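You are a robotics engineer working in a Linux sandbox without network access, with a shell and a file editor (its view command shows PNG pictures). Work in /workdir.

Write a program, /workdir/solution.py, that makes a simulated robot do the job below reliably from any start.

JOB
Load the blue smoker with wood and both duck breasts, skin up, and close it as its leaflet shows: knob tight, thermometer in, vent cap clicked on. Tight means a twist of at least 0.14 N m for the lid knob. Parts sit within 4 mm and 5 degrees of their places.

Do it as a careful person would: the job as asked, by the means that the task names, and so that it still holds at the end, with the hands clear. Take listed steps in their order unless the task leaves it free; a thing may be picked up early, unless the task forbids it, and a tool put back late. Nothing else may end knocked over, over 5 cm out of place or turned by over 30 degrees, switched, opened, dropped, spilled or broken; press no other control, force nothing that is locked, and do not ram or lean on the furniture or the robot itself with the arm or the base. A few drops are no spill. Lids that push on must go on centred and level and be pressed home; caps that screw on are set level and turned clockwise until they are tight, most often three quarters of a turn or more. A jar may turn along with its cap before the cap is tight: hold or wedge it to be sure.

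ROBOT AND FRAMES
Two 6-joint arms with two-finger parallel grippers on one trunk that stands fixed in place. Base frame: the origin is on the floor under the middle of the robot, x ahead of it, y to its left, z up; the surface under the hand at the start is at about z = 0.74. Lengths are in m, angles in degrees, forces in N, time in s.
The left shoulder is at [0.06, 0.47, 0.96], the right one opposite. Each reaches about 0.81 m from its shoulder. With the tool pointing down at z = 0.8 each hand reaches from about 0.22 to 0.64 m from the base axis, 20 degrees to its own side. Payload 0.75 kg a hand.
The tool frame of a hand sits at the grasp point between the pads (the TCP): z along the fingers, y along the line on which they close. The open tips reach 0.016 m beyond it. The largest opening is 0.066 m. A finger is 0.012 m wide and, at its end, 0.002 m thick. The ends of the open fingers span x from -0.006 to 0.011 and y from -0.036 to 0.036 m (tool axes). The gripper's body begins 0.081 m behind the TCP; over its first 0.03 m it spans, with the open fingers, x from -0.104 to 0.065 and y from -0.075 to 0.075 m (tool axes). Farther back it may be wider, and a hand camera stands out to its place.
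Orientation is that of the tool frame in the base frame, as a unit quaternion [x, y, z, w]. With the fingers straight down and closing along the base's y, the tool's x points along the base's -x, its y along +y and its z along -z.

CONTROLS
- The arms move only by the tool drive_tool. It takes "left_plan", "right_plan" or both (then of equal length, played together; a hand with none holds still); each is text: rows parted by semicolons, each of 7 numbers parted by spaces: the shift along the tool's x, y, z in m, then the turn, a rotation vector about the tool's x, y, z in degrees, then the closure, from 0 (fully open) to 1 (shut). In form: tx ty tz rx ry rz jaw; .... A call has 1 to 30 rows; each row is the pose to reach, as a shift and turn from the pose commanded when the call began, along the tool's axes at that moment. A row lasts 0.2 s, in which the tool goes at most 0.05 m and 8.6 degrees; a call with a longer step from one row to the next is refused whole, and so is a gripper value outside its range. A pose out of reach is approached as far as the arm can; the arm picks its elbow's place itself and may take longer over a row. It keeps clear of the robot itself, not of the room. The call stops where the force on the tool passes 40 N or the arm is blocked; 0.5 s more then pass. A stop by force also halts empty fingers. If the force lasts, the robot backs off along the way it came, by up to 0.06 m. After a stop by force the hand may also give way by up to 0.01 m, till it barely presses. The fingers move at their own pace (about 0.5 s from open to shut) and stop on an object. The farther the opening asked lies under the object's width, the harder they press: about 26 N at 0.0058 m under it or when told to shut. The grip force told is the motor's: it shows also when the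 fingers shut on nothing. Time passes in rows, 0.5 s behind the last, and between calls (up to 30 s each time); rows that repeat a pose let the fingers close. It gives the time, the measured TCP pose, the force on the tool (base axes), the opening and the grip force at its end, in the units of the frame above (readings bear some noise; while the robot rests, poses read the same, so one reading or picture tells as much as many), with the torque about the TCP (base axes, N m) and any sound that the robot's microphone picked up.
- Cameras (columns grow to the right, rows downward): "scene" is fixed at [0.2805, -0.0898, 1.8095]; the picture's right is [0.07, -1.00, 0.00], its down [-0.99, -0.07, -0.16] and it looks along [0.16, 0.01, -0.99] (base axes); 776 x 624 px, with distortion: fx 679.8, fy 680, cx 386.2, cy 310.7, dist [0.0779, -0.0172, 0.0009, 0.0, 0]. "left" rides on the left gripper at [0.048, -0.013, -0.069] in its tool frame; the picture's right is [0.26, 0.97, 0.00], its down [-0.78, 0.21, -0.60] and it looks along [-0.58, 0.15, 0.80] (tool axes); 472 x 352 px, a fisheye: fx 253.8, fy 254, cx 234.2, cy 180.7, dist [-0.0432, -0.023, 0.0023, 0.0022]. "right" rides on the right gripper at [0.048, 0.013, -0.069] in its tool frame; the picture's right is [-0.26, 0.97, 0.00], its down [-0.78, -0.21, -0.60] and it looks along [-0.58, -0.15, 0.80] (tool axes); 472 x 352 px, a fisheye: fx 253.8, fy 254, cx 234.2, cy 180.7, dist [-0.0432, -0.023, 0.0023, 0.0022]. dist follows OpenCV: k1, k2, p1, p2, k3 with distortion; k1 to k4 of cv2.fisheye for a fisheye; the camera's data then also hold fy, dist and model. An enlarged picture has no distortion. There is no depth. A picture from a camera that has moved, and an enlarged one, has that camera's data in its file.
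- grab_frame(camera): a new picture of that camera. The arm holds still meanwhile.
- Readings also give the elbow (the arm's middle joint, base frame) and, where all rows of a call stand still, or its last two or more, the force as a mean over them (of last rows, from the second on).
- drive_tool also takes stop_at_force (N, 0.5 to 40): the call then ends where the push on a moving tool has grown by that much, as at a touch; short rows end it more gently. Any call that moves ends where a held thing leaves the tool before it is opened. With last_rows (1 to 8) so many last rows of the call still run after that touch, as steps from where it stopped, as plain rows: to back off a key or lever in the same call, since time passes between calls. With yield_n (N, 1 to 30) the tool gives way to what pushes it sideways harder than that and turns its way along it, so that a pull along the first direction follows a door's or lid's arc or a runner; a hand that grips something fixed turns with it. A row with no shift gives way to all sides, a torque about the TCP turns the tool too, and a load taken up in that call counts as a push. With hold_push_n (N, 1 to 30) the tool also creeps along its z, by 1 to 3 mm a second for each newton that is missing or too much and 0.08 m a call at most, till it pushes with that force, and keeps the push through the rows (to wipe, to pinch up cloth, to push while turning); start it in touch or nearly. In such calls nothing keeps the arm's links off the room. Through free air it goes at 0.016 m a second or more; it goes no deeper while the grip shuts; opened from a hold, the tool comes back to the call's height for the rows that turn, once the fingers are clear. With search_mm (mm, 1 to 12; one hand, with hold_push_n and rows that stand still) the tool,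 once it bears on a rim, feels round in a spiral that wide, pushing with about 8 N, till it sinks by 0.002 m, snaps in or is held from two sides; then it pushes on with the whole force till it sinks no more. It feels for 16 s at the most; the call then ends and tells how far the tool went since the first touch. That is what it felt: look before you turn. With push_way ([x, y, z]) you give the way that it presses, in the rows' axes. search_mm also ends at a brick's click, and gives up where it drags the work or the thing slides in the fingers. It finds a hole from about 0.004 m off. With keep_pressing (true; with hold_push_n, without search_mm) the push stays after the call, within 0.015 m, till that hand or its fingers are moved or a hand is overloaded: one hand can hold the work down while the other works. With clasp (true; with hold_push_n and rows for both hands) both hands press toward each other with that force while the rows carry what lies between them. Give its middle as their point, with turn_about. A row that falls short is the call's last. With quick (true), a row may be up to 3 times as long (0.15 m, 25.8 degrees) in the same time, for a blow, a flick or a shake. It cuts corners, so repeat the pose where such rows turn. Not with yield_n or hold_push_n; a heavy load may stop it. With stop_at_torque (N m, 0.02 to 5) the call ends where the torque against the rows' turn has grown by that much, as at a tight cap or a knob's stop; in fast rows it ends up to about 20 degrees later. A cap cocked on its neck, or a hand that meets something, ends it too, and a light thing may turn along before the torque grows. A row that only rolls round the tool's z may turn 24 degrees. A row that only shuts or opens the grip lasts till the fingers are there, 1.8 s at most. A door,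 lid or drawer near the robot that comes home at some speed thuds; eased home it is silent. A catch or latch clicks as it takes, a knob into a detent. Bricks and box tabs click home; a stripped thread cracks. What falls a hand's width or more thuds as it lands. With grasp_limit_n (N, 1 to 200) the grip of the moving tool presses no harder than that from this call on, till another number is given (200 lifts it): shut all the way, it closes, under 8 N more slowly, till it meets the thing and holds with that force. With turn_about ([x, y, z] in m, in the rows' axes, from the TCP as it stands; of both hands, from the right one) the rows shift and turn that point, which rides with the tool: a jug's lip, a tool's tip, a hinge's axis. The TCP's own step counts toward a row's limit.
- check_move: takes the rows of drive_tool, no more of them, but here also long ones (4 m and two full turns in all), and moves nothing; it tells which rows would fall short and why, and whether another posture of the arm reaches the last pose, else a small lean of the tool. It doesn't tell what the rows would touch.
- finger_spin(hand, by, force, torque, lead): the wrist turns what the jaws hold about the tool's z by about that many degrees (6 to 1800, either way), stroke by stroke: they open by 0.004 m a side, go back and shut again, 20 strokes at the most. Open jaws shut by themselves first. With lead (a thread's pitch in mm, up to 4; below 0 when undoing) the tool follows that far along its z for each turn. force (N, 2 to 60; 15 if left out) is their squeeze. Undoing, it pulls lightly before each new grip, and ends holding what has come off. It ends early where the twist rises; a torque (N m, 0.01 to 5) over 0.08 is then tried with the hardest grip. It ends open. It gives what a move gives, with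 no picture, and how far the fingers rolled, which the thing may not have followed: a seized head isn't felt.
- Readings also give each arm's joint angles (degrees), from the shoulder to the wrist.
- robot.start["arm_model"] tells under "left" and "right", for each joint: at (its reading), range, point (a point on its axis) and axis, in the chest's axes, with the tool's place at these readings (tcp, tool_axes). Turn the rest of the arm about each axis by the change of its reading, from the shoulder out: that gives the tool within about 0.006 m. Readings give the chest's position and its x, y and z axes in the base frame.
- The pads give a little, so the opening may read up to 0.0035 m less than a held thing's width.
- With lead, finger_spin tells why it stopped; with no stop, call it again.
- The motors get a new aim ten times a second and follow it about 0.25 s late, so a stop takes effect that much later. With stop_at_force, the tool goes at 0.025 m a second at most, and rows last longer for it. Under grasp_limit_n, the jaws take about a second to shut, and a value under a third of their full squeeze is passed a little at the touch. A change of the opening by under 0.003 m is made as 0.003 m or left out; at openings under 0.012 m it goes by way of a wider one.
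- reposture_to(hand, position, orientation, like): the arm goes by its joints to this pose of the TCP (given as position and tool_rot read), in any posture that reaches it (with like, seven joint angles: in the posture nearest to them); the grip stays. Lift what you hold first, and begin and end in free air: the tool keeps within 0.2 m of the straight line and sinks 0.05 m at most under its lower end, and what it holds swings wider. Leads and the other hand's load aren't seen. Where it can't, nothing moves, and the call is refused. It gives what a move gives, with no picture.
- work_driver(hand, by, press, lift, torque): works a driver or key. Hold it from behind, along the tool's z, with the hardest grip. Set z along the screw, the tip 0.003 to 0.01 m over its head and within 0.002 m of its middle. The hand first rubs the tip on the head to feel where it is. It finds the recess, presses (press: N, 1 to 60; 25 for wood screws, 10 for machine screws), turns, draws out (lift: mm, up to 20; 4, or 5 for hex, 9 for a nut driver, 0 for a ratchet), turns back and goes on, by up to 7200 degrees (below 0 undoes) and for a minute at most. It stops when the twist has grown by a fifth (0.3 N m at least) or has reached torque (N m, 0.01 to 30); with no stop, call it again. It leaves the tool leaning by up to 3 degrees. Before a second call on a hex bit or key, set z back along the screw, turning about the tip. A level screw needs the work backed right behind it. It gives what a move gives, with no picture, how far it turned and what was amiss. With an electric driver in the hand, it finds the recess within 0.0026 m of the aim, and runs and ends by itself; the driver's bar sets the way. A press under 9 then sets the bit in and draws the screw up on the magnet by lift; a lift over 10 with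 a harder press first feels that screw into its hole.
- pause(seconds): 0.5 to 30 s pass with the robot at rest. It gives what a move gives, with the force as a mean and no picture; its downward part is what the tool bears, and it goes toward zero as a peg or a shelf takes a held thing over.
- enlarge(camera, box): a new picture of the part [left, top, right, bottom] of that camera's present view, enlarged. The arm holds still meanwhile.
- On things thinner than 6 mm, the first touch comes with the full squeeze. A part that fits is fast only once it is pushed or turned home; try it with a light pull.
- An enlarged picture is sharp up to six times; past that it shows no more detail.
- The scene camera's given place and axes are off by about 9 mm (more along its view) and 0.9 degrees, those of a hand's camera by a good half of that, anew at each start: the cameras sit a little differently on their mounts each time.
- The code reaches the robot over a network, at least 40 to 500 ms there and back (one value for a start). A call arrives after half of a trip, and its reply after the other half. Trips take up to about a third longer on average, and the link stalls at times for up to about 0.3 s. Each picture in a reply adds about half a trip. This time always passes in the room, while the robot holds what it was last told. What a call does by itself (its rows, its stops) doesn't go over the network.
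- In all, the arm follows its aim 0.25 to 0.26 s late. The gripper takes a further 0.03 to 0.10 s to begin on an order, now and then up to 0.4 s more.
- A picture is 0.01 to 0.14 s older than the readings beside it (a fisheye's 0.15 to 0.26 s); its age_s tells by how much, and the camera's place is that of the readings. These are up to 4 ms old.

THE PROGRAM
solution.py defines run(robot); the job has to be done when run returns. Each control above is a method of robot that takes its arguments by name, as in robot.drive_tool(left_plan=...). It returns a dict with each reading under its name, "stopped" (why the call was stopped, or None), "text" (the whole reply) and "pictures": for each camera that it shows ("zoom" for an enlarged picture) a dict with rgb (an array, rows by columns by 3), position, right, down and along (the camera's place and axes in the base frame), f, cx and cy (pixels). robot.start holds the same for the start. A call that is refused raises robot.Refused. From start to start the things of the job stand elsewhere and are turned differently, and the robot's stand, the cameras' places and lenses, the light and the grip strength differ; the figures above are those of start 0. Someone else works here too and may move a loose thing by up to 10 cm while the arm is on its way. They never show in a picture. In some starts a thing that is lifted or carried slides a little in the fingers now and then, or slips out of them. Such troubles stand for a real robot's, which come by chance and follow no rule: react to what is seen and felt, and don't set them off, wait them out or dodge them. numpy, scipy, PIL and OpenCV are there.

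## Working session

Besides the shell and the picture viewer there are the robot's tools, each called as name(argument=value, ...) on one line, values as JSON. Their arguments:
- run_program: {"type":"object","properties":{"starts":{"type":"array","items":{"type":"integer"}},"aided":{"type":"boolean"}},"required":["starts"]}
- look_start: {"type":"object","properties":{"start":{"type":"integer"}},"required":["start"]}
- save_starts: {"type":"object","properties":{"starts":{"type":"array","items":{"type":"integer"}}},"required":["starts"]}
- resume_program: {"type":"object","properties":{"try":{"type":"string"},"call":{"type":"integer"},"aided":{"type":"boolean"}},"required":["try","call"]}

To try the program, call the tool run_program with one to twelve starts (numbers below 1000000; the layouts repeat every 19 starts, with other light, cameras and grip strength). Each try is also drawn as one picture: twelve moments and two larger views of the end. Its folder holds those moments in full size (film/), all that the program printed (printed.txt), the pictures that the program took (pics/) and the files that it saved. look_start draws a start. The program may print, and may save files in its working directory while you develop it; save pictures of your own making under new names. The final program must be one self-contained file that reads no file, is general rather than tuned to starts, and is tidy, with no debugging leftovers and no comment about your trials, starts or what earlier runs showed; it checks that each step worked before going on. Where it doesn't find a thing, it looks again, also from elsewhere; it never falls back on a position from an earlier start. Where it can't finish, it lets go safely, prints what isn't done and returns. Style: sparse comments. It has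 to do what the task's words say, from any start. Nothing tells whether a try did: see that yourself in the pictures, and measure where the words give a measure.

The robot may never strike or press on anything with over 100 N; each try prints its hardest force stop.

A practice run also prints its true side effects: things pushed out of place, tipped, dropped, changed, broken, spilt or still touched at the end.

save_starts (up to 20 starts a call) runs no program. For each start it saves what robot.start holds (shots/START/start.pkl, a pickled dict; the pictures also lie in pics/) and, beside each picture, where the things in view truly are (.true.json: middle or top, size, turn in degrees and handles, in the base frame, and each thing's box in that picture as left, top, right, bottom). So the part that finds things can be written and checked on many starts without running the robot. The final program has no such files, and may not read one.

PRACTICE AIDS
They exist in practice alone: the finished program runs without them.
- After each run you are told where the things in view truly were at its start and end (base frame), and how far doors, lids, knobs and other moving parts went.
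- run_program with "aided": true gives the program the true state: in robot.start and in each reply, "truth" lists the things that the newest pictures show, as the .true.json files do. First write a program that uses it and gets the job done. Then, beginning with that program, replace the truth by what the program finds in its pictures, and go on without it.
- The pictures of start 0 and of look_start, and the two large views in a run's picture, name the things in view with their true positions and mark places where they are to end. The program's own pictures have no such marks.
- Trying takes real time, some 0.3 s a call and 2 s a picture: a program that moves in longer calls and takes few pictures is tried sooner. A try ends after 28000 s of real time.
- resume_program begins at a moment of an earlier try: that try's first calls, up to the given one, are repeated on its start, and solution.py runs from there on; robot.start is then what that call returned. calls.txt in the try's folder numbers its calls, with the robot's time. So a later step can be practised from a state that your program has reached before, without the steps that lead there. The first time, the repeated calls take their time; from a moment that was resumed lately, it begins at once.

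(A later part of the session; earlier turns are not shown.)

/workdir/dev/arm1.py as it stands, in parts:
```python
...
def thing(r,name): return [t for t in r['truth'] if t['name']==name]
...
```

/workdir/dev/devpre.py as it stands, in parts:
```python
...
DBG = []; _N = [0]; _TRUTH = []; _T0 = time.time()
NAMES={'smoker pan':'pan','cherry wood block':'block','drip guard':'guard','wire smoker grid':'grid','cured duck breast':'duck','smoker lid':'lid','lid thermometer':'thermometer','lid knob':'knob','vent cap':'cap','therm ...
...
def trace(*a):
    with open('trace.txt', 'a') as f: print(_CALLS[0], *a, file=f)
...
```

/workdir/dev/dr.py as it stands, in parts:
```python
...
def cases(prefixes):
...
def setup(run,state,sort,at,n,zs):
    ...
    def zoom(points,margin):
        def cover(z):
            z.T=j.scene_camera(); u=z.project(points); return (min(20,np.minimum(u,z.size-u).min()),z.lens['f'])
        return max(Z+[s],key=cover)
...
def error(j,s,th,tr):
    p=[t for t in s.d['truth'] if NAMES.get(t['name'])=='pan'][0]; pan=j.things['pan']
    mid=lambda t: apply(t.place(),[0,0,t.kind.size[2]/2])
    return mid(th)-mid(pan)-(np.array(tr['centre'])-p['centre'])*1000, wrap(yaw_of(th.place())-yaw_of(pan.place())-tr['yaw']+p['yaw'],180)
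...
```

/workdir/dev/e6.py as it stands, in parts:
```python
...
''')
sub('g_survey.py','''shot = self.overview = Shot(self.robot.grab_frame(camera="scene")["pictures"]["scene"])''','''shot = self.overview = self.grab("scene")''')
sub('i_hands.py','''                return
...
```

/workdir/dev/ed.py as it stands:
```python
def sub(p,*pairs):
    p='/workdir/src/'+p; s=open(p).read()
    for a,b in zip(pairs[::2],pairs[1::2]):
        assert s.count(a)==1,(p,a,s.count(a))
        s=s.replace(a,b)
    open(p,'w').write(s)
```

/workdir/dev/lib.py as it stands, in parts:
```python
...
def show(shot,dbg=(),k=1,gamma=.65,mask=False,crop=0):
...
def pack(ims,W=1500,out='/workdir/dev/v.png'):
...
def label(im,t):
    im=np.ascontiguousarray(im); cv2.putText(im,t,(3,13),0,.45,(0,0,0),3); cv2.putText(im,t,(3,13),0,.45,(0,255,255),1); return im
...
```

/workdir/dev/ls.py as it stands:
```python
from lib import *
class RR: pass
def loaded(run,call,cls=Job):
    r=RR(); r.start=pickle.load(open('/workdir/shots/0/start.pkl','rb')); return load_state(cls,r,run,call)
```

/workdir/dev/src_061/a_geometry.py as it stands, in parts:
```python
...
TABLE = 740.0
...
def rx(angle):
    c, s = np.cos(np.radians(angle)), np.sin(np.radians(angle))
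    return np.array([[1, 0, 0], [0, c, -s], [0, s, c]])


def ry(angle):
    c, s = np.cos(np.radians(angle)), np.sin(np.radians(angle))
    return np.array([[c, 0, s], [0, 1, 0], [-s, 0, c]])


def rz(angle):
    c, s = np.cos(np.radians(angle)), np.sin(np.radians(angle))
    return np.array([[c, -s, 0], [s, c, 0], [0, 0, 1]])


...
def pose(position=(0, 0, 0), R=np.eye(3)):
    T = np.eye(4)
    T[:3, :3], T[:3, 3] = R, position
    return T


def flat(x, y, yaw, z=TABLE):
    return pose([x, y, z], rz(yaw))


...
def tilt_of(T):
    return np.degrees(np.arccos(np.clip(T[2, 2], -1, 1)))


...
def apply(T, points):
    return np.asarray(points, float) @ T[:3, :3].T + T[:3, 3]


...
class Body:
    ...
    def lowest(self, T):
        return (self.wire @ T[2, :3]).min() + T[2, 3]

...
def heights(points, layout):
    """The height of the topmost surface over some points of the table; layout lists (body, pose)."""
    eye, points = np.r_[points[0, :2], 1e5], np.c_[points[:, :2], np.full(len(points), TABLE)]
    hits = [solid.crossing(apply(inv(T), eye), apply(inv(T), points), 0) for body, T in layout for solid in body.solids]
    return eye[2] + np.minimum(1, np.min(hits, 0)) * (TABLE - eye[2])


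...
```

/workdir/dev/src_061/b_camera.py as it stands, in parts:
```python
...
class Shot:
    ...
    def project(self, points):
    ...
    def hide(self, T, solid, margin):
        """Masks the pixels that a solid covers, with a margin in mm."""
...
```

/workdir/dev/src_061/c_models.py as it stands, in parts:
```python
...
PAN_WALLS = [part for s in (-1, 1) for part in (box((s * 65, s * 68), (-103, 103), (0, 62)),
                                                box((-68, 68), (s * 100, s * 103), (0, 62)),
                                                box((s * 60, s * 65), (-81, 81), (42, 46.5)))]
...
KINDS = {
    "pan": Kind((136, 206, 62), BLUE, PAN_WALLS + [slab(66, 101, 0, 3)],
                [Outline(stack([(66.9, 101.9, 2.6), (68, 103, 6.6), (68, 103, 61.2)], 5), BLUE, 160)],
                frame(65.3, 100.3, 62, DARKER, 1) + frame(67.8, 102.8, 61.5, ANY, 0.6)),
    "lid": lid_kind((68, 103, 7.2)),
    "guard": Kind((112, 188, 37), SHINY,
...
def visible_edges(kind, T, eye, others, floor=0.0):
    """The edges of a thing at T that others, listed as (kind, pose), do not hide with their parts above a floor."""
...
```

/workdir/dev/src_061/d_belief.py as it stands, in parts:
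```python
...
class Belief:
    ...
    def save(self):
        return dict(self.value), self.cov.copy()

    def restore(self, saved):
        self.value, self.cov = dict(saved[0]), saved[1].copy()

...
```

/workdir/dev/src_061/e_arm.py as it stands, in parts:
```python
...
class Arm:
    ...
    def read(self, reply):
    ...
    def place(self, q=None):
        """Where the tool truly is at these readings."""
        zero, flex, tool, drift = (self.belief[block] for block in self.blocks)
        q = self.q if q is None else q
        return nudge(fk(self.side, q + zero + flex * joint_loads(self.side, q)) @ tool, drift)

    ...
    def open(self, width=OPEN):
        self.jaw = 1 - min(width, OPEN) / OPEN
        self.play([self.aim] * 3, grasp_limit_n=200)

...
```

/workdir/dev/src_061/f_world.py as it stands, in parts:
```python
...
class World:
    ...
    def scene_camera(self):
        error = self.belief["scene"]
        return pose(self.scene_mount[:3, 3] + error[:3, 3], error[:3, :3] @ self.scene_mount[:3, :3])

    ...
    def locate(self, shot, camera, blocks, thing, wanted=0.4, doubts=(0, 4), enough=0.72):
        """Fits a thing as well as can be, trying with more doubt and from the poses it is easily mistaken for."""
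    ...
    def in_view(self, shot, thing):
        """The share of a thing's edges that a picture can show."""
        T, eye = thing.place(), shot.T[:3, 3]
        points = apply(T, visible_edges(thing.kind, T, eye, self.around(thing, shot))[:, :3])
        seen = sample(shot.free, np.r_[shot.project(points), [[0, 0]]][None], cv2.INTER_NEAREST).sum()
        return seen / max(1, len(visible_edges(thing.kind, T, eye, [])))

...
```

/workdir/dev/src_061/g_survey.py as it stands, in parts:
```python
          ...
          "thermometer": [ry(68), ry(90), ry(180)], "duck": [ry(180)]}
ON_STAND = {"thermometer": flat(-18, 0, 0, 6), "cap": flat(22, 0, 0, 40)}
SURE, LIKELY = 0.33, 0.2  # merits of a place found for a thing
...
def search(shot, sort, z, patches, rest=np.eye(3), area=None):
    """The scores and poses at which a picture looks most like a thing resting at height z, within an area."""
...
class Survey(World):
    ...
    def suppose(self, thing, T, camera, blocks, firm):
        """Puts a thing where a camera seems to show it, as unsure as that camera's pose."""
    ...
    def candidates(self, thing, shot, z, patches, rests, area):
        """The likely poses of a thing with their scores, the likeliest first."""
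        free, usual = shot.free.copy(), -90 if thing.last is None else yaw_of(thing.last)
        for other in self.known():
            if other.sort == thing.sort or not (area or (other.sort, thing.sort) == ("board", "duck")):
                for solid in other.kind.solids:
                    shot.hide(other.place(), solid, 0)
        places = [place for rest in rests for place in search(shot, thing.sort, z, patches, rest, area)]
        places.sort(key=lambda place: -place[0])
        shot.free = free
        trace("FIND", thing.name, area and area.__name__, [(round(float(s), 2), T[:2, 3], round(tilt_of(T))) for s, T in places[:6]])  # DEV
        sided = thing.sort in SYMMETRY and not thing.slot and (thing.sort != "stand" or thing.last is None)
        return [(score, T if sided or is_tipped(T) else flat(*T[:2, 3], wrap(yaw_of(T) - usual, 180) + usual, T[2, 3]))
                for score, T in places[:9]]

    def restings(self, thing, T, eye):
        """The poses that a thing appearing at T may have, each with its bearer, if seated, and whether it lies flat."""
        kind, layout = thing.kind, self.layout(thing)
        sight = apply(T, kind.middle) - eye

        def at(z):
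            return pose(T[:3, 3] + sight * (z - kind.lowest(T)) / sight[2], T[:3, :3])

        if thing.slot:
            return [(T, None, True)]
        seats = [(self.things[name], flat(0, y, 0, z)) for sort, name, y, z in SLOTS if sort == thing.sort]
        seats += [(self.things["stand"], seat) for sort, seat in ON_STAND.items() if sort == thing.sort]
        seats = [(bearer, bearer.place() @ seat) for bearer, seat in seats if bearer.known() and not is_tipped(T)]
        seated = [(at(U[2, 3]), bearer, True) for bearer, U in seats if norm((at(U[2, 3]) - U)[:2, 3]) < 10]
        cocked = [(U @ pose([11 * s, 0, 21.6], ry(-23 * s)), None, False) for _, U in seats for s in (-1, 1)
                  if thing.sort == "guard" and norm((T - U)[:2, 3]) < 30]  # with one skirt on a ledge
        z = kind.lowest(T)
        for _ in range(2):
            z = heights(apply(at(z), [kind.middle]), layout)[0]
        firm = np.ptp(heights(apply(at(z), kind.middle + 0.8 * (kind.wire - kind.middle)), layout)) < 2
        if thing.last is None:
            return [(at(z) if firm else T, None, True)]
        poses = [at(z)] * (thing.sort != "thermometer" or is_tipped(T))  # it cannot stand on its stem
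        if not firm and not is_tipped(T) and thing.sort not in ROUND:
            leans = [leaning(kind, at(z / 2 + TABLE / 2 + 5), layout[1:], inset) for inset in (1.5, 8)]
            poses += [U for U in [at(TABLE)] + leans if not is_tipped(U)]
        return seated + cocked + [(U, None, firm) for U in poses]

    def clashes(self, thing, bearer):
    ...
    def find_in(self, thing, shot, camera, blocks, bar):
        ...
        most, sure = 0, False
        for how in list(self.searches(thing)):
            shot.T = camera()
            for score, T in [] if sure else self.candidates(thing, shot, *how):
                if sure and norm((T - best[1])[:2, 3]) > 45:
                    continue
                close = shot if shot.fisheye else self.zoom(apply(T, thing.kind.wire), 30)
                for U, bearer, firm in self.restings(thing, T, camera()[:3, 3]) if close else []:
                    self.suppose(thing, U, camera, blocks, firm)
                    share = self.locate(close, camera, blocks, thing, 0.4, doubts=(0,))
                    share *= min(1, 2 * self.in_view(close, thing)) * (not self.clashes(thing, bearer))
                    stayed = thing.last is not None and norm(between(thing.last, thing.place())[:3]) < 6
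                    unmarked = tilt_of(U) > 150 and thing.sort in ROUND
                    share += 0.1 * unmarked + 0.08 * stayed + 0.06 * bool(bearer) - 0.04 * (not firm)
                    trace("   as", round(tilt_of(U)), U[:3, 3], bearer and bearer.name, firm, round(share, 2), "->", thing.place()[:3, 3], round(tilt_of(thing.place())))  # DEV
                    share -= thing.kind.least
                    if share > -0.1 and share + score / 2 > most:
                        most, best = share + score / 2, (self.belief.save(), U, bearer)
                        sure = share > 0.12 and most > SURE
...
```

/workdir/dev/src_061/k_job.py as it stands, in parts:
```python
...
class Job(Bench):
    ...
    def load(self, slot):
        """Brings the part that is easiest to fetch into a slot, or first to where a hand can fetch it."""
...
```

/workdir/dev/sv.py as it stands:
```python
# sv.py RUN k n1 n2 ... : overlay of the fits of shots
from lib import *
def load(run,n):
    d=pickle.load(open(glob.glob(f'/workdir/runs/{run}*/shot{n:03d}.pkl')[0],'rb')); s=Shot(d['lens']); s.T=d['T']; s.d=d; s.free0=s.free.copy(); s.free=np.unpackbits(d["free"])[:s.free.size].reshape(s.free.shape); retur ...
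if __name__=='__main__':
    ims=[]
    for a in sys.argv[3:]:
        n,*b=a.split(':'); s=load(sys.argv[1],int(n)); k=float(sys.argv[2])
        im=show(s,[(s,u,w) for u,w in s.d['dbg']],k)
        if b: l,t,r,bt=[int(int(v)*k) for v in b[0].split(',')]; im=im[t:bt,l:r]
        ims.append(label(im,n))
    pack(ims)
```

```bash
cd /workdir/runs; for s in grid guard; do echo $s; cat 05[4-9]*/trace.txt 06*/trace.txt | grep "INSPECT $s" | awk '{print $4}' | sort -n | awk '{a[NR]=$1} END{print NR, a[1],a[2],a[3],a[int(NR*.05)],a[int(NR*.1)],a[int(NR*.25)],a[int(NR*.5)],a[NR]}'; done; for s in grid guard lid; do echo MERIT $s; cat 05[4-9]*/trace.txt | grep "MERIT $s" | awk '{print $4}' | sort -n | tr '\n' ' '; echo; done
```

```text
grid
40 0.45 0.48 0.51 0.48 0.51 0.54 0.59 0.82
guard
59 0.61 0.72 0.73 0.72 0.74 0.84 0.91 0.99
MERIT grid
0.53 0.57 0.63 0.63 0.64 0.66 0.68 0.68 0.68 0.69 0.71 0.71 0.72 0.72 0.72 0.75 0.75 0.75 0.76 0.77 0.78 0.79 0.79 0.81 0.82 0.82 0.83 0.83 0.83 0.83 0.83 0.84 0.84 0.84 0.85 0.85 0.85 0.86 0.86 0.89 0.9 0.94 
MERIT guard
0 0 0 0 0 0 0 0 0 0 0 0 0 0 0 0 0 0 0 0 0 0 0 0 0 0 0 0 0 0 0 0 0 0 0 0 0 0 0 0 0 0 0 0 0 0 0.01 0.01 0.03 0.07 0.08 0.08 0.09 0.1 0.11 0.12 0.12 0.13 0.14 0.14 0.15 0.15 0.17 0.17 0.18 0.19 0.19 0.2 0.2 0.2 0.21 0.21 0.21 0.22 0.22 0.23 0.25 0.28 0.29 0.29 0.3 0.3 0.31 0.31 0.32 0.32 0.32 0.33 0.33 0.36 0.36 0.38 0.4 0.42 0.45 0.45 0.45 0.51 0.52 0.52 0.56 0.57 0.57 0.58 0.59 0.6 0.6 0.61 0.61 0.62 0.65 0.65 0.65 0.68 0.68 0.68 0.7 0.7 0.71 0.72 0.73 0.75 0.76 0.76 0.76 0.77 0.77 0.81 
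MERIT lid
0.5 0.52 0.57 0.59 0.59 0.61 0.62 0.64 0.64 0.66 0.66 0.66 0.67 0.68 0.68 0.68 0.69 0.69 0.69 0.69 0.7 0.71 0.71 0.72 0.72 0.72 0.72 0.72 0.72 0.73 0.73 0.73 0.73 0.73 0.75 0.76 
```

```bash
cd /workdir/dev; cat > g8.py <<'EOF'
from dr import *
def test(j,z,th):
    out=[]
    for margin in (None,3,7):
        z.free=z.free0.copy(); z.T=j.scene_camera()
        if margin:
            for w in PAN_WALLS: z.hide(j.things['pan'].place(),w,margin)
        b=j.belief.save(); p=th.parent
        j.suppose(th,j.things['pan'].place()@flat(0,0,0,46.5),j.scene_camera,['scene'],True)
        out.append(round(j.locate(z,j.scene_camera,['scene'],th,0.0,doubts=(0,)),2)); out.append(round(j.in_view(z,th),2)); j.belief.restore(b); th.parent=p
        if margin!=7: DBG.clear()
    im=label(show(z,DBG,290/z.size.max()),str(out[::2])); DBG.clear()
    return out,im
ims=[]
for c in cases(['061']):
    if c[2]=='grid':
        j,s,th,tr=setup(*c); z=j.zoom(apply(j.things['pan'].place(),KINDS['pan'].wire),0); o,im=test(j,z,th); print('false',c[0],o); ims.append(im)
for d in sorted(glob.glob('/workdir/runs/059*')):
    L=open(d+'/trace.txt').read().split('\n')
    for i,l in enumerate(L):
        if 'INSPECT grid' in l:
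            n=int([re.search(r'zoom #(\d+)',k).group(1) for k in L[:i] if 'zoom #' in k][-1]); st=int([k for k in L[i:] if ' STATE ' in k][0].split()[0])
            run=d.split('/')[-1]; j=loaded(run,st); z=load(run,n); o,im=test(j,z,j.things['grid']); print('true',run,o); ims.append(im); break
pack(ims)
EOF
python3 g8.py
```

```text
false 061_start187 [np.float64(0.35), np.float64(0.99), np.float64(0.27), np.float64(0.52), np.float64(0.28), np.float64(0.4)]
false 061_start188 [np.float64(0.53), np.float64(0.87), np.float64(0.48), np.float64(0.76), np.float64(0.53), np.float64(0.46)]
false 061_start189 [np.float64(0.39), np.float64(0.81), np.float64(0.24), np.float64(0.6), 0, np.float64(0.5)]
false 061_start192 [np.float64(0.41), np.float64(0.87), np.float64(0.19), np.float64(0.53), 0, np.float64(0.47)]
false 061_start194 [np.float64(0.4), np.float64(0.76), np.float64(0.36), np.float64(0.6), 0, np.float64(0.47)]
false 061_start196 [np.float64(0.53), np.float64(0.81), np.float64(0.37), np.float64(0.6), 0, np.float64(0.5)]
true 059_start171 [np.float64(0.65), np.float64(1.0), np.float64(0.68), np.float64(0.53), np.float64(0.69), np.float64(0.47)]
true 059_start176 [np.float64(0.55), np.float64(0.87), np.float64(0.62), np.float64(0.56), np.float64(0.61), np.float64(0.56)]
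true 059_start177 [np.float64(0.56), np.float64(0.94), np.float64(0.67), np.float64(0.59), np.float64(0.56), np.float64(0.47)]
true 059_start178 [np.float64(0.47), np.float64(0.81), np.float64(0.79), np.float64(0.51), np.float64(0.67), np.float64(0.58)]
true 059_start179 [np.float64(0.56), np.float64(0.87), np.float64(0.49), np.float64(0.53), np.float64(0.47), np.float64(0.38)]
true 059_start180 [np.float64(0.63), np.float64(0.94), np.float64(0.74), np.float64(0.52), np.float64(0.75), np.float64(0.45)]
true 059_start182 [np.float64(0.47), np.float64(0.88), np.float64(0.67), np.float64(0.51), np.float64(0.65), np.float64(0.53)]
true 059_start183 [np.float64(0.54), np.float64(1.0), np.float64(0.52), np.float64(0.67), np.float64(0.6), np.float64(0.5)]
true 059_start184 [np.float64(0.63), np.float64(0.8), np.float64(0.6), np.float64(0.47), np.float64(0.61), np.float64(0.47)]
true 059_start185 [np.float64(0.59), np.float64(0.81), np.float64(0.6), np.float64(0.34), np.float64(0.54), np.float64(0.3)]
true 059_start186 [np.float64(0.75), np.float64(0.94), np.float64(0.86), np.float64(0.55), np.float64(0.87), np.float64(0.47)]
```

View /workdir/dev/v.png

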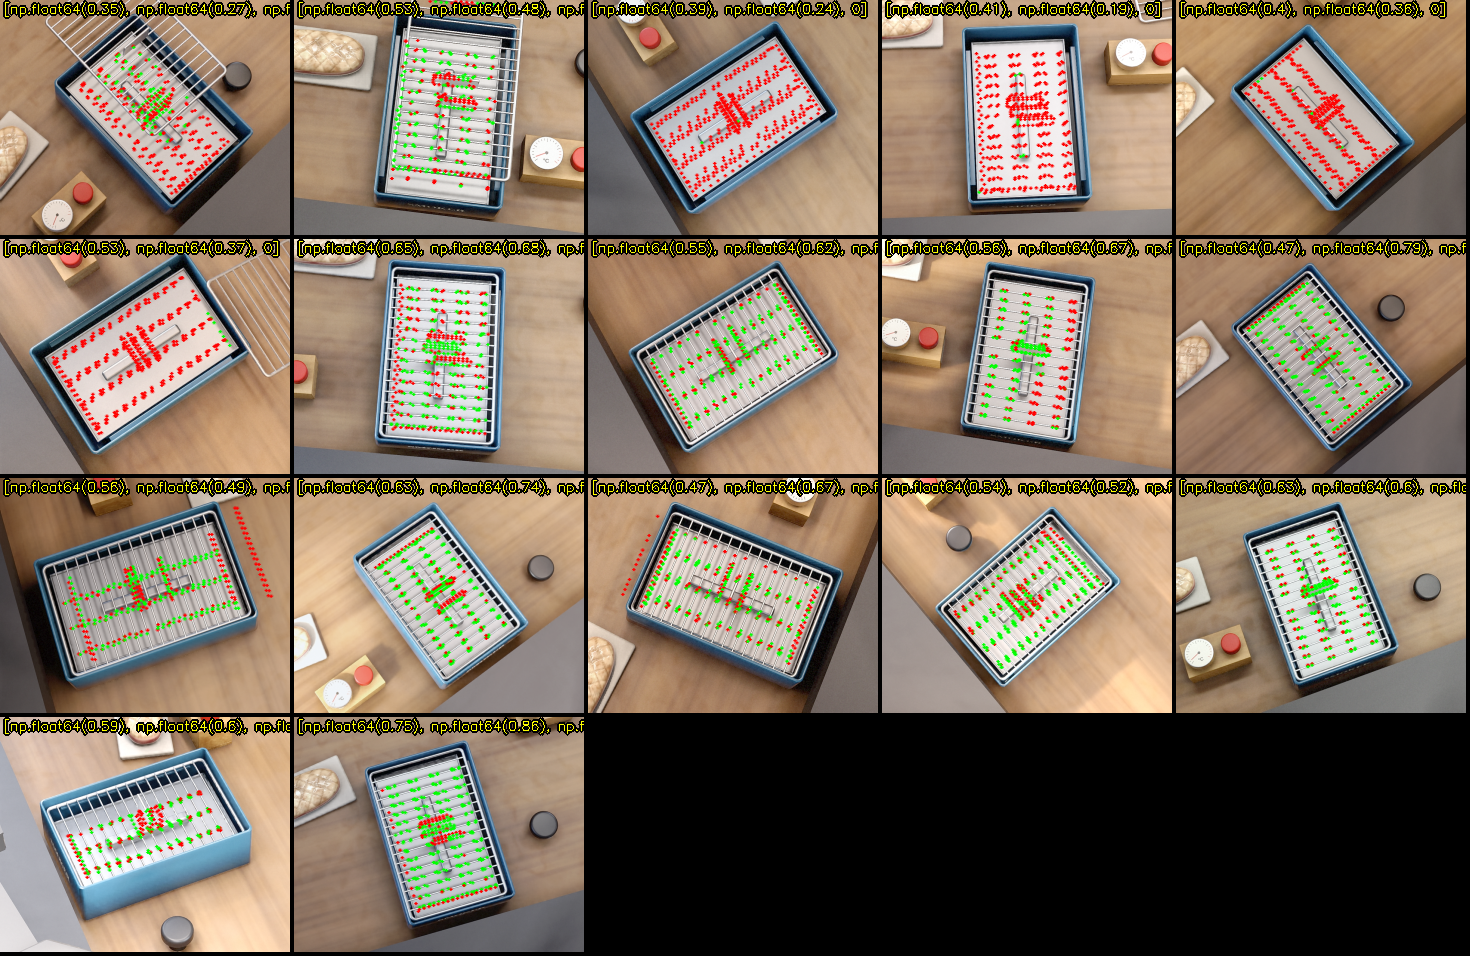

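```bash
cd /workdir/dev; cat ed.py; python3 - <<'EOF'
from ed import sub
sub('g_survey.py',
'''        places = [place for rest in rests''','''        for wall in PAN_WALLS * (thing.sort == "grid" and self.things["pan"].found):  # its rim looks like the frame
            shot.hide(self.things["pan"].place(), wall, 7)
        places = [place for rest in rests''',
'''        firm = np.ptp(heights(apply(at(z), kind.middle + 0.8 * (kind.wire - kind.middle)), layout)) < 2
        if thing.last is None:
''','''        firm, alone = (np.ptp(heights(apply(at(z), kind.middle + scale * (kind.wire - kind.middle)), layout)) < 2
                       for scale in (0.8, 1.15))
        if thing.last is None:
''',
'''        return seated + cocked + [(U, None, firm) for U in poses]
''','''        props = [at(TABLE + z) @ pose(kind.middle) @ pose(R=R) @ pose(-kind.middle) for z in (12, 30, 48, 66)
                 for R in PROPPED if thing.sort in WIDE and not alone]
        return (seated + [(U, None, firm) for U in poses]
                + [(U, None, False) for U in props if kind.lowest(U) > TABLE - 10])
''',
'''        cocked = [(U @ pose([11 * s, 0, 21.6], ry(-23 * s)), None, False) for _, U in seats for s in (-1, 1)
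                  if thing.sort == "guard" and norm((T - U)[:2, 3]) < 30]  # with one skirt on a ledge
''','',
'''ON_STAND = {''','''WIDE, PROPPED = ("guard", "grid", "lid"), [ry(a) for a in (0, -17, 17, -33, 33)] + [rx(-17), rx(17)]
ON_STAND = {''',
'''                    self.suppose(thing, U, camera, blocks, firm)
                    share = self.locate(close, camera, blocks, thing, 0.4, doubts=(0,))
''','''                    for again in (False, True):
                        self.belief.restore(before)
                        self.suppose(thing, U, camera, blocks, firm)
                        share = self.locate(close, camera, blocks, thing, 0.4, doubts=(0,))
                        if firm or not share or thing.sort not in WIDE:
                            break
                        U = thing.place()
''')
EOF
python3 dr.py 061
```

```text
def sub(p,*pairs):
    p='/workdir/src/'+p; s=open(p).read()
    for a,b in zip(pairs[::2],pairs[1::2]):
        assert s.count(a)==1,(p,a,s.count(a))
        s=s.replace(a,b)
    open(p,'w').write(s)
ok  187 guard merit 0.61 True None err [-0.23  1.25  2.88] yaw -0.9 tilt 10 true 10 5s
ok  187 grid merit 0.51 True None err [ 0.72 -0.03 -0.68] yaw -0.9 tilt 0 true 0 21s
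ok  187 lid merit 0.44 True None err [-1.8   2.39  6.21] yaw -3.2 tilt 27 true 27 7s
ok  188 guard merit 0.60 True None err [ 2.14 -0.39 -7.93] yaw 0.9 tilt 18 true 17 6s
ok  188 grid merit 0.53 True None err [-0.81 -0.59  1.68] yaw 0.0 tilt 1 true 0 20s
ok  189 guard merit 0.80 True pan err [ 0.87 -0.24 -0.21] yaw 0.0 tilt 0 true 0 7s
ok  189 grid merit 0.84 True None err [ 0.54  0.25 -0.51] yaw -0.3 tilt 0 true 0 44s
ok  189 lid merit 0.65 True None err [ 0.41  0.76 -0.75] yaw 0.1 tilt 4 true 4 9s
ok  190 guard merit 0.69 True None err [ 0.02 -0.98 -2.2 ] yaw 0.8 tilt 1 true 0 6s
ok  191 guard merit 0.66 True None err [ 0.38 -0.93 -3.69] yaw 0.8 tilt 1 true 0 6s
ok  192 guard merit 0.61 True None err [ 0.37  0.73 -0.15] yaw 0.6 tilt 1 true 0 6s
ok  192 grid merit 0.83 True None err [ 0.94 -0.1  -0.41] yaw -0.4 tilt 0 true 0 28s
ok  192 lid merit 0.53 True None err [ 0.76  1.22 -1.39] yaw 0.0 tilt 37 true 37 18s
ok  193 guard merit 0.68 True None err [-0.55  0.27 -0.51] yaw -0.2 tilt 1 true 0 5s
BAD 194 guard merit 0.39 True None err [260.49 -24.61  -7.37] yaw -40.1 tilt 8 true 31 19s
BAD 194 grid merit 0.40 True None err [-72.41   4.92   0.99] yaw 0.1 tilt 3 true 0 19s
ok  194 lid merit 0.54 True None err [-0.34  0.32 -1.35] yaw 1.2 tilt 34 true 34 8s
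ok  195 guard merit 0.48 True None err [-0.95 -1.71  2.81] yaw -0.3 tilt 24 true 21 5s
ok  196 guard merit 0.66 True None err [ 0.44 -0.46  3.84] yaw -0.0 tilt 2 true 0 5s
ok  196 grid merit 0.60 True None err [ 2.3   2.01 -5.97] yaw 0.2 tilt 19 true 19 17s
BAD 197 guard merit 0.40 True None err [299.77 -88.87 -27.52] yaw 20.0 tilt 0 true 35 17s
ok  198 guard merit 0.68 True None err [-0.05 -0.17 -1.38] yaw 0.0 tilt 1 true 0 5s
```

```bash
cd /workdir/dev; python3 dr.py 061 194grid 194guard 197guard -v | grep -v "^  fit" | awk '/^   as/ && $0 ~ / -0.04 ->/ {next} {print}' | cut -c1-170 | awk '/^FIND/{n=0} /^   as/{n++; if(n>26) next} {print}'; python3 dr.py 061 187lid 194grid 188 195 196 -p > /dev/null
```

```text
FIND guard area [(0.36, array([ 302., -162.]), 0), (0.27, array([ 434., -142.]), 0), (0.24, array([346., -84.]), 0), (0.23, array([ 396., -210.]), 0)]
   as 14 [ 298.84 -160.03  739.52] None False 0.43 -> [ 298.84 -160.03  739.52] 14
   as 14 [ 298.84 -160.03  739.52] None False 0.43 -> [ 298.84 -160.03  739.52] 14
   as 19 [ 297.01 -145.06  781.36] None False 0.47 -> [ 297.01 -145.06  781.36] 19
   as 19 [ 298.11 -145.01  779.96] None False 0.41 -> [ 298.11 -145.01  779.96] 19
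   as 15 [ 298.9  -155.39  751.47] None False 0.46 -> [ 298.9  -155.39  751.47] 15
   as 15 [ 298.9  -155.17  752.04] None False 0.46 -> [ 298.9  -155.17  752.04] 15
   as 18 [ 298.19 -149.51  767.98] None False 0.47 -> [ 298.19 -149.51  767.98] 18
   as 17 [ 299.   -148.88  768.57] None False 0.45 -> [ 299.   -148.88  768.57] 17
   as 48 [ 316.86 -169.3   773.64] None False 0.41 -> [ 316.86 -169.3   773.64] 48
   as 19 [ 298.18 -147.26  773.78] None False 0.43 -> [ 298.18 -147.26  773.78] 19
   as 17 [ 299.02 -149.08  768.01] None False 0.46 -> [ 299.02 -149.08  768.01] 17
   as 17 [ 299.22 -149.07  767.79] None False 0.46 -> [ 299.22 -149.07  767.79] 17
   as 19 [ 297.11 -143.12  786.38] None False 0.46 -> [ 297.11 -143.12  786.38] 19
   as 20 [ 297.2  -142.48  787.71] None False 0.43 -> [ 297.2  -142.48  787.71] 20
   as 50 [ 315.17 -164.92  791.93] None False 0.42 -> [ 315.17 -164.92  791.93] 50
   as 21 [ 297.57 -140.1   793.75] None False 0.45 -> [ 297.57 -140.1   793.75] 21
   as 20 [ 297.27 -142.5   787.65] None False 0.44 -> [ 297.27 -142.5   787.65] 20
   as 22 [ 296.44 -135.59  806.67] None False 0.43 -> [ 296.44 -135.59  806.67] 22
   as 22 [ 296.45 -135.43  807.19] None False 0.43 -> [ 296.45 -135.43  807.19] 22
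   as 23 [ 295.99 -134.64  809.82] None False 0.41 -> [ 295.99 -134.64  809.82] 23
   as 22 [ 296.43 -135.43  807.17] None False 0.43 -> [ 296.43 -135.43  807.17] 22
FIND guard area [(0.36, array([ 302., -162.]), 0), (0.35, array([ 574., -192.]), 0), (0.34, array([448., 218.]), 0), (0.33, array([ 496., -188.]), 0)]
   as 14 [ 298.84 -160.03  739.52] None False 0.43 -> [ 298.84 -160.03  739.52] 14
   as 14 [ 298.84 -160.03  739.52] None False 0.43 -> [ 298.84 -160.03  739.52] 14
   as 19 [ 297.01 -145.06  781.36] None False 0.47 -> [ 297.01 -145.06  781.36] 19
   as 19 [ 298.11 -145.01  779.96] None False 0.41 -> [ 298.11 -145.01  779.96] 19
   as 15 [ 298.9  -155.39  751.47] None False 0.46 -> [ 298.9  -155.39  751.47] 15
   as 15 [ 298.9  -155.17  752.04] None False 0.46 -> [ 298.9  -155.17  752.04] 15
   as 18 [ 298.19 -149.51  767.98] None False 0.47 -> [ 298.19 -149.51  767.98] 18
   as 17 [ 299.   -148.88  768.57] None False 0.45 -> [ 299.   -148.88  768.57] 17
   as 48 [ 316.86 -169.3   773.64] None False 0.41 -> [ 316.86 -169.3   773.64] 48
   as 19 [ 298.18 -147.26  773.78] None False 0.43 -> [ 298.18 -147.26  773.78] 19
   as 17 [ 299.02 -149.08  768.01] None False 0.46 -> [ 299.02 -149.08  768.01] 17
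   as 17 [ 299.22 -149.07  767.79] None False 0.46 -> [ 299.22 -149.07  767.79] 17
   as 19 [ 297.11 -143.12  786.38] None False 0.46 -> [ 297.11 -143.12  786.38] 19
   as 20 [ 297.2  -142.48  787.71] None False 0.43 -> [ 297.2  -142.48  787.71] 20
   as 50 [ 315.17 -164.92  791.93] None False 0.42 -> [ 315.17 -164.92  791.93] 50
   as 21 [ 297.57 -140.1   793.75] None False 0.45 -> [ 297.57 -140.1   793.75] 21
   as 20 [ 297.27 -142.5   787.65] None False 0.44 -> [ 297.27 -142.5   787.65] 20
   as 22 [ 296.44 -135.59  806.67] None False 0.43 -> [ 296.44 -135.59  806.67] 22
   as 22 [ 296.45 -135.43  807.19] None False 0.43 -> [ 296.45 -135.43  807.19] 22
   as 23 [ 295.99 -134.64  809.82] None False 0.41 -> [ 295.99 -134.64  809.82] 23
   as 22 [ 296.43 -135.43  807.17] None False 0.43 -> [ 296.43 -135.43  807.17] 22
   as 3 [ 568.25 -191.3   743.81] None False 0.76 -> [ 568.25 -191.3   743.81] 3
   as 3 [ 568.56 -191.69  742.91] None False 0.76 -> [ 568.56 -191.69  742.91] 3
   as 8 [ 560.27 -186.84  768.21] None False 0.76 -> [ 560.27 -186.84  768.21] 8
   as 8 [ 560.12 -186.62  768.65] None False 0.75 -> [ 560.12 -186.62  768.65] 8
MERIT guard 0.39 0.33
BAD 194 guard merit 0.39 True None err [260.49 -24.61  -7.37] yaw -40.1 tilt 8 true 31 19s
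FIND grid area [(0.45, array([ 450., -178.]), 0), (0.29, array([270.,  14.]), 0), (0.28, array([236., -66.]), 0), (0.28, array([412., -56.]), 0)]
   as 3 [ 502.21 -195.74  740.88] None False 0.62 -> [ 502.21 -195.74  740.88] 3
   as 3 [ 502.21 -195.74  740.88] None False 0.62 -> [ 502.21 -195.74  740.88] 3
   as 32 [ 456.2  -187.49  797.54] None False 0.38 -> [ 456.2  -187.49  797.54] 32
   as 28 [ 480.21 -186.2   779.24] None False 0.41 -> [ 480.21 -186.2   779.24] 28
   as 6 [ 496.54 -186.    770.95] None False 0.54 -> [ 496.54 -186.    770.95] 6
   as 24 [ 478.46 -177.99  770.51] None False 0.43 -> [ 478.46 -177.99  770.51] 24
   as 7 [ 498.72 -180.05  789.08] None False 0.55 -> [ 498.72 -180.05  789.08] 7
   as 22 [ 467.72 -181.07  788.99] None False 0.39 -> [ 467.72 -181.07  788.99] 22
   as 9 [ 496.74 -179.35  791.  ] None False 0.52 -> [ 496.74 -179.35  791.  ] 9
   as 45 [ 493.51 -177.38  789.25] None False 0.47 -> [ 493.51 -177.38  789.25] 45
   as 25 [ 441.66 -168.07  791.56] None False 0.39 -> [ 441.66 -168.07  791.56] 25
   as 10 [ 435.14 -180.38  789.28] None False 0.4 -> [ 435.14 -180.38  789.28] 10
   as 15 [ 492.98 -175.56  795.  ] None False 0.51 -> [ 492.98 -175.56  795.  ] 15
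   as 9 [ 437.25 -169.47  806.53] None False 0.38 -> [ 437.25 -169.47  806.53] 9
   as 13 [ 490.74 -177.85  806.21] None False 0.45 -> [ 490.74 -177.85  806.21] 13
   as 10 [ 436.95 -168.97  807.93] None False 0.38 -> [ 436.95 -168.97  807.93] 10
   as 47 [ 493.69 -170.09  807.79] None False 0.46 -> [ 493.69 -170.09  807.79] 47
   as 11 [ 455.45 -175.23  805.52] None False 0.43 -> [ 455.45 -175.23  805.52] 11
   as 14 [ 498.19 -169.68  815.3 ] None False 0.58 -> [ 498.19 -169.68  815.3 ] 14
MERIT grid 0.4 0.33
BAD 194 grid merit 0.40 True None err [-72.41   4.92   0.99] yaw 0.1 tilt 3 true 0 18s
FIND guard area [(0.37, array([ 300., -150.]), 0), (0.27, array([254., -60.]), 0), (0.25, array([344., -62.]), 0), (0.2, array([ 204., -150.]), 0)]
   as 21 [ 303.05 -131.68  778.98] None False 0.56 -> [ 303.05 -131.68  778.98] 21
   as 21 [ 303.05 -131.68  778.98] None False 0.56 -> [ 303.05 -131.68  778.98] 21
   as 19 [ 301.24 -138.42  753.4 ] None False 0.58 -> [ 301.24 -138.42  753.4 ] 19
   as 19 [ 301.43 -137.87  755.48] None False 0.59 -> [ 301.43 -137.87  755.48] 19
   as 20 [ 302.21 -134.59  767.95] None False 0.6 -> [ 302.21 -134.59  767.95] 20
   as 20 [ 302.2  -134.73  767.42] None False 0.6 -> [ 302.2  -134.73  767.42] 20
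   as 47 [ 294.6  -162.1   771.97] None False 0.52 -> [ 294.6  -162.1   771.97] 47
   as 21 [ 302.41 -134.01  770.17] None False 0.59 -> [ 302.41 -134.01  770.17] 21
   as 9 [ 302.65 -133.3   770.53] None False 0.42 -> [ 302.65 -133.3   770.53] 9
   as 22 [ 303.46 -129.96  785.56] None False 0.54 -> [ 303.46 -129.96  785.56] 22
   as 14 [ 299.28 -153.07  793.15] None False 0.4 -> [ 299.28 -153.07  793.15] 14
   as 22 [ 303.46 -129.95  785.6 ] None False 0.54 -> [ 303.46 -129.95  785.6 ] 22
   as 49 [ 295.8  -158.04  792.28] None False 0.49 -> [ 295.8  -158.04  792.28] 49
   as 22 [ 303.72 -128.9   789.58] None False 0.53 -> [ 303.72 -128.9   789.58] 22
   as 22 [ 303.45 -129.86  785.96] None False 0.54 -> [ 303.45 -129.86  785.96] 22
   as 24 [ 299.54 -123.96  803.14] None False 0.5 -> [ 299.54 -123.96  803.14] 24
   as 15 [ 299.85 -152.15  800.77] None False 0.41 -> [ 299.85 -152.15  800.77] 15
   as 24 [ 299.56 -124.1   802.67] None False 0.5 -> [ 299.56 -124.1   802.67] 24
   as 50 [ 296.34 -154.95  807.33] None False 0.52 -> [ 296.34 -154.95  807.33] 50
   as 24 [ 305.11 -123.69  809.53] None False 0.5 -> [ 305.11 -123.69  809.53] 24
   as 9 [250.75 -61.41 806.37] None False 0.38 -> [250.75 -61.41 806.37] 9
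FIND guard area [(0.37, array([ 300., -150.]), 0), (0.35, array([ 602., -236.]), 0), (0.34, array([436., 234.]), 0), (0.3, array([432., 148.]), 0)]
   as 21 [ 303.05 -131.68  778.98] None False 0.56 -> [ 303.05 -131.68  778.98] 21
   as 21 [ 303.05 -131.68  778.98] None False 0.56 -> [ 303.05 -131.68  778.98] 21
   as 19 [ 301.24 -138.42  753.4 ] None False 0.58 -> [ 301.24 -138.42  753.4 ] 19
   as 19 [ 301.43 -137.87  755.48] None False 0.59 -> [ 301.43 -137.87  755.48] 19
   as 20 [ 302.21 -134.59  767.95] None False 0.6 -> [ 302.21 -134.59  767.95] 20
   as 20 [ 302.2  -134.73  767.42] None False 0.6 -> [ 302.2  -134.73  767.42] 20
   as 47 [ 294.6  -162.1   771.97] None False 0.52 -> [ 294.6  -162.1   771.97] 47
   as 21 [ 302.41 -134.01  770.17] None False 0.59 -> [ 302.41 -134.01  770.17] 21
   as 9 [ 302.65 -133.3   770.53] None False 0.42 -> [ 302.65 -133.3   770.53] 9
   as 22 [ 303.46 -129.96  785.56] None False 0.54 -> [ 303.46 -129.96  785.56] 22
   as 14 [ 299.28 -153.07  793.15] None False 0.4 -> [ 299.28 -153.07  793.15] 14
   as 22 [ 303.46 -129.95  785.6 ] None False 0.54 -> [ 303.46 -129.95  785.6 ] 22
   as 49 [ 295.8  -158.04  792.28] None False 0.49 -> [ 295.8  -158.04  792.28] 49
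   as 22 [ 303.72 -128.9   789.58] None False 0.53 -> [ 303.72 -128.9   789.58] 22
   as 22 [ 303.45 -129.86  785.96] None False 0.54 -> [ 303.45 -129.86  785.96] 22
   as 24 [ 299.54 -123.96  803.14] None False 0.5 -> [ 299.54 -123.96  803.14] 24
   as 15 [ 299.85 -152.15  800.77] None False 0.41 -> [ 299.85 -152.15  800.77] 15
   as 24 [ 299.56 -124.1   802.67] None False 0.5 -> [ 299.56 -124.1   802.67] 24
   as 50 [ 296.34 -154.95  807.33] None False 0.52 -> [ 296.34 -154.95  807.33] 50
   as 24 [ 305.11 -123.69  809.53] None False 0.5 -> [ 305.11 -123.69  809.53] 24
   as 0 [ 601.62 -235.6   741.2 ] None True 0.77 -> [ 597.61 -237.25  741.21] 0
MERIT guard 0.4 0.33
BAD 197 guard merit 0.40 True None err [299.77 -88.87 -27.52] yaw 20.0 tilt 0 true 35 18s
```

View /workdir/dev/v.png

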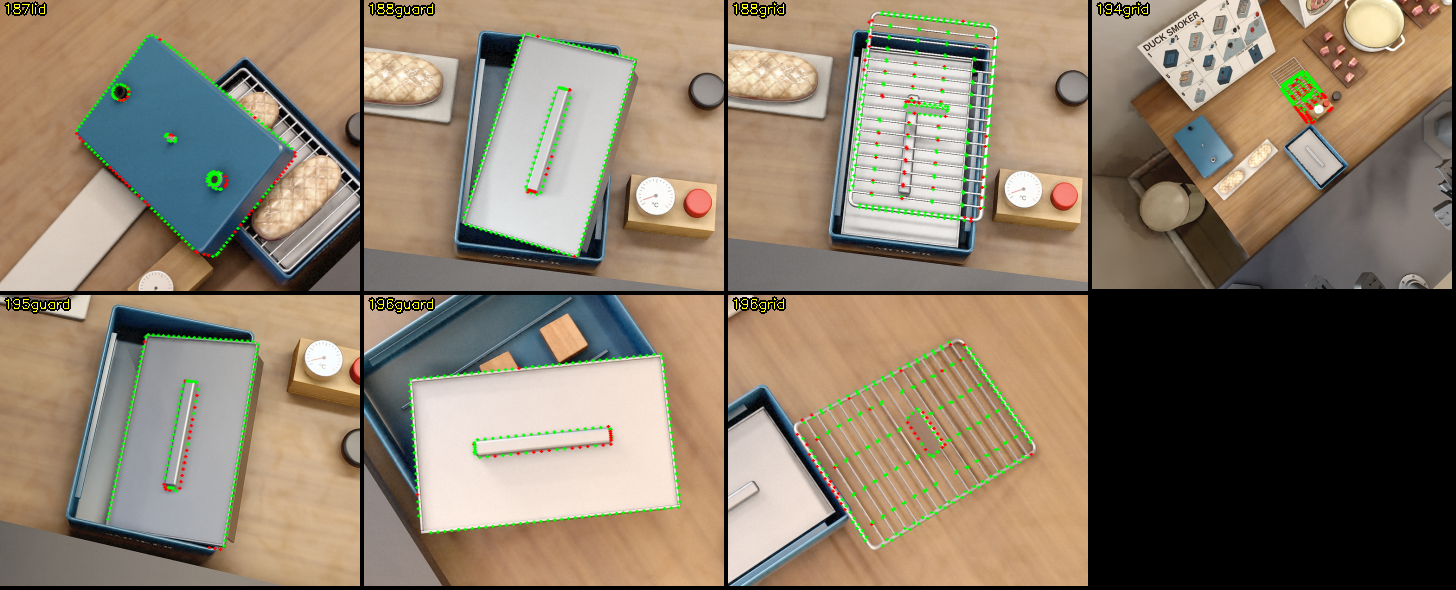

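```bash
cd /workdir/dev; cat > g9.py <<'EOF'
from dr import *
ims=[]
for c in cases(['061']):
    if c[2]=='guard' and c[0][-3:] in ('194','197'):
        j,s,th,tr=setup(*c); print(tr)
        p=[t for t in s.d['truth'] if NAMES.get(t['name'])=='pan'][0]; pan=j.things['pan']
        mid=np.array(tr['centre'])*1000-np.array(p['centre'])*1000+apply(pan.place(),[0,0,31])
        for sg in (1,-1):
            U=pose(mid,rz(tr['yaw'])@ry(sg*tr['tilt']))@pose(-th.kind.middle); z=j.zoom(apply(U,th.kind.wire),0)
            b=j.belief.save(); j.suppose(th,U,j.scene_camera,['scene'],False)
            pts=z.project(apply(U,visible_edges(th.kind,U,z.T[:3,3],[])[:,:3]))
            im0=show(z,[(z,pts,np.ones(len(pts)))],370/z.size.max())
            sh=j.locate(z,j.scene_camera,['scene'],th,0.1,doubts=(0,)); print(sg,sh,error(j,s,th,tr),tilt_of(th.place()))
            ims+=[im0,label(show(z,DBG,370/z.size.max()),'%.2f'%sh)]; DBG.clear(); j.belief.restore(b); th.found=False
pack(ims)
EOF
python3 g9.py
```

```text
{'name': 'drip guard', 'centre': [0.3, -0.161, 0.794], 'size': [0.112, 0.188, 0.037], 'yaw': -56.0, 'tilt': 31, 'foot_top_z': [0.739, 0.849]}
1 0.4850534555032668 (array([-4.3 ,  7.8 ,  1.14]), np.float64(-3.0717937724701017)) 18.247231861458058
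-1 0.3046037652427605 (array([ 4.26, -1.88,  2.34]), np.float64(-6.342222161419585)) 22.930212115600796
{'name': 'drip guard', 'centre': [0.295, -0.151, 0.787], 'size': [0.112, 0.188, 0.037], 'yaw': -105.0, 'tilt': 35, 'foot_top_z': [0.74, 0.834]}
1 0.6190756141078868 (array([2.78, 8.29, 0.94]), np.float64(0.48599260300426295)) 20.622128995961273
-1 0.5649533738174827 (array([ 0.33, -0.71, -2.78]), np.float64(0.22124420070571205)) 46.89751752661904
```

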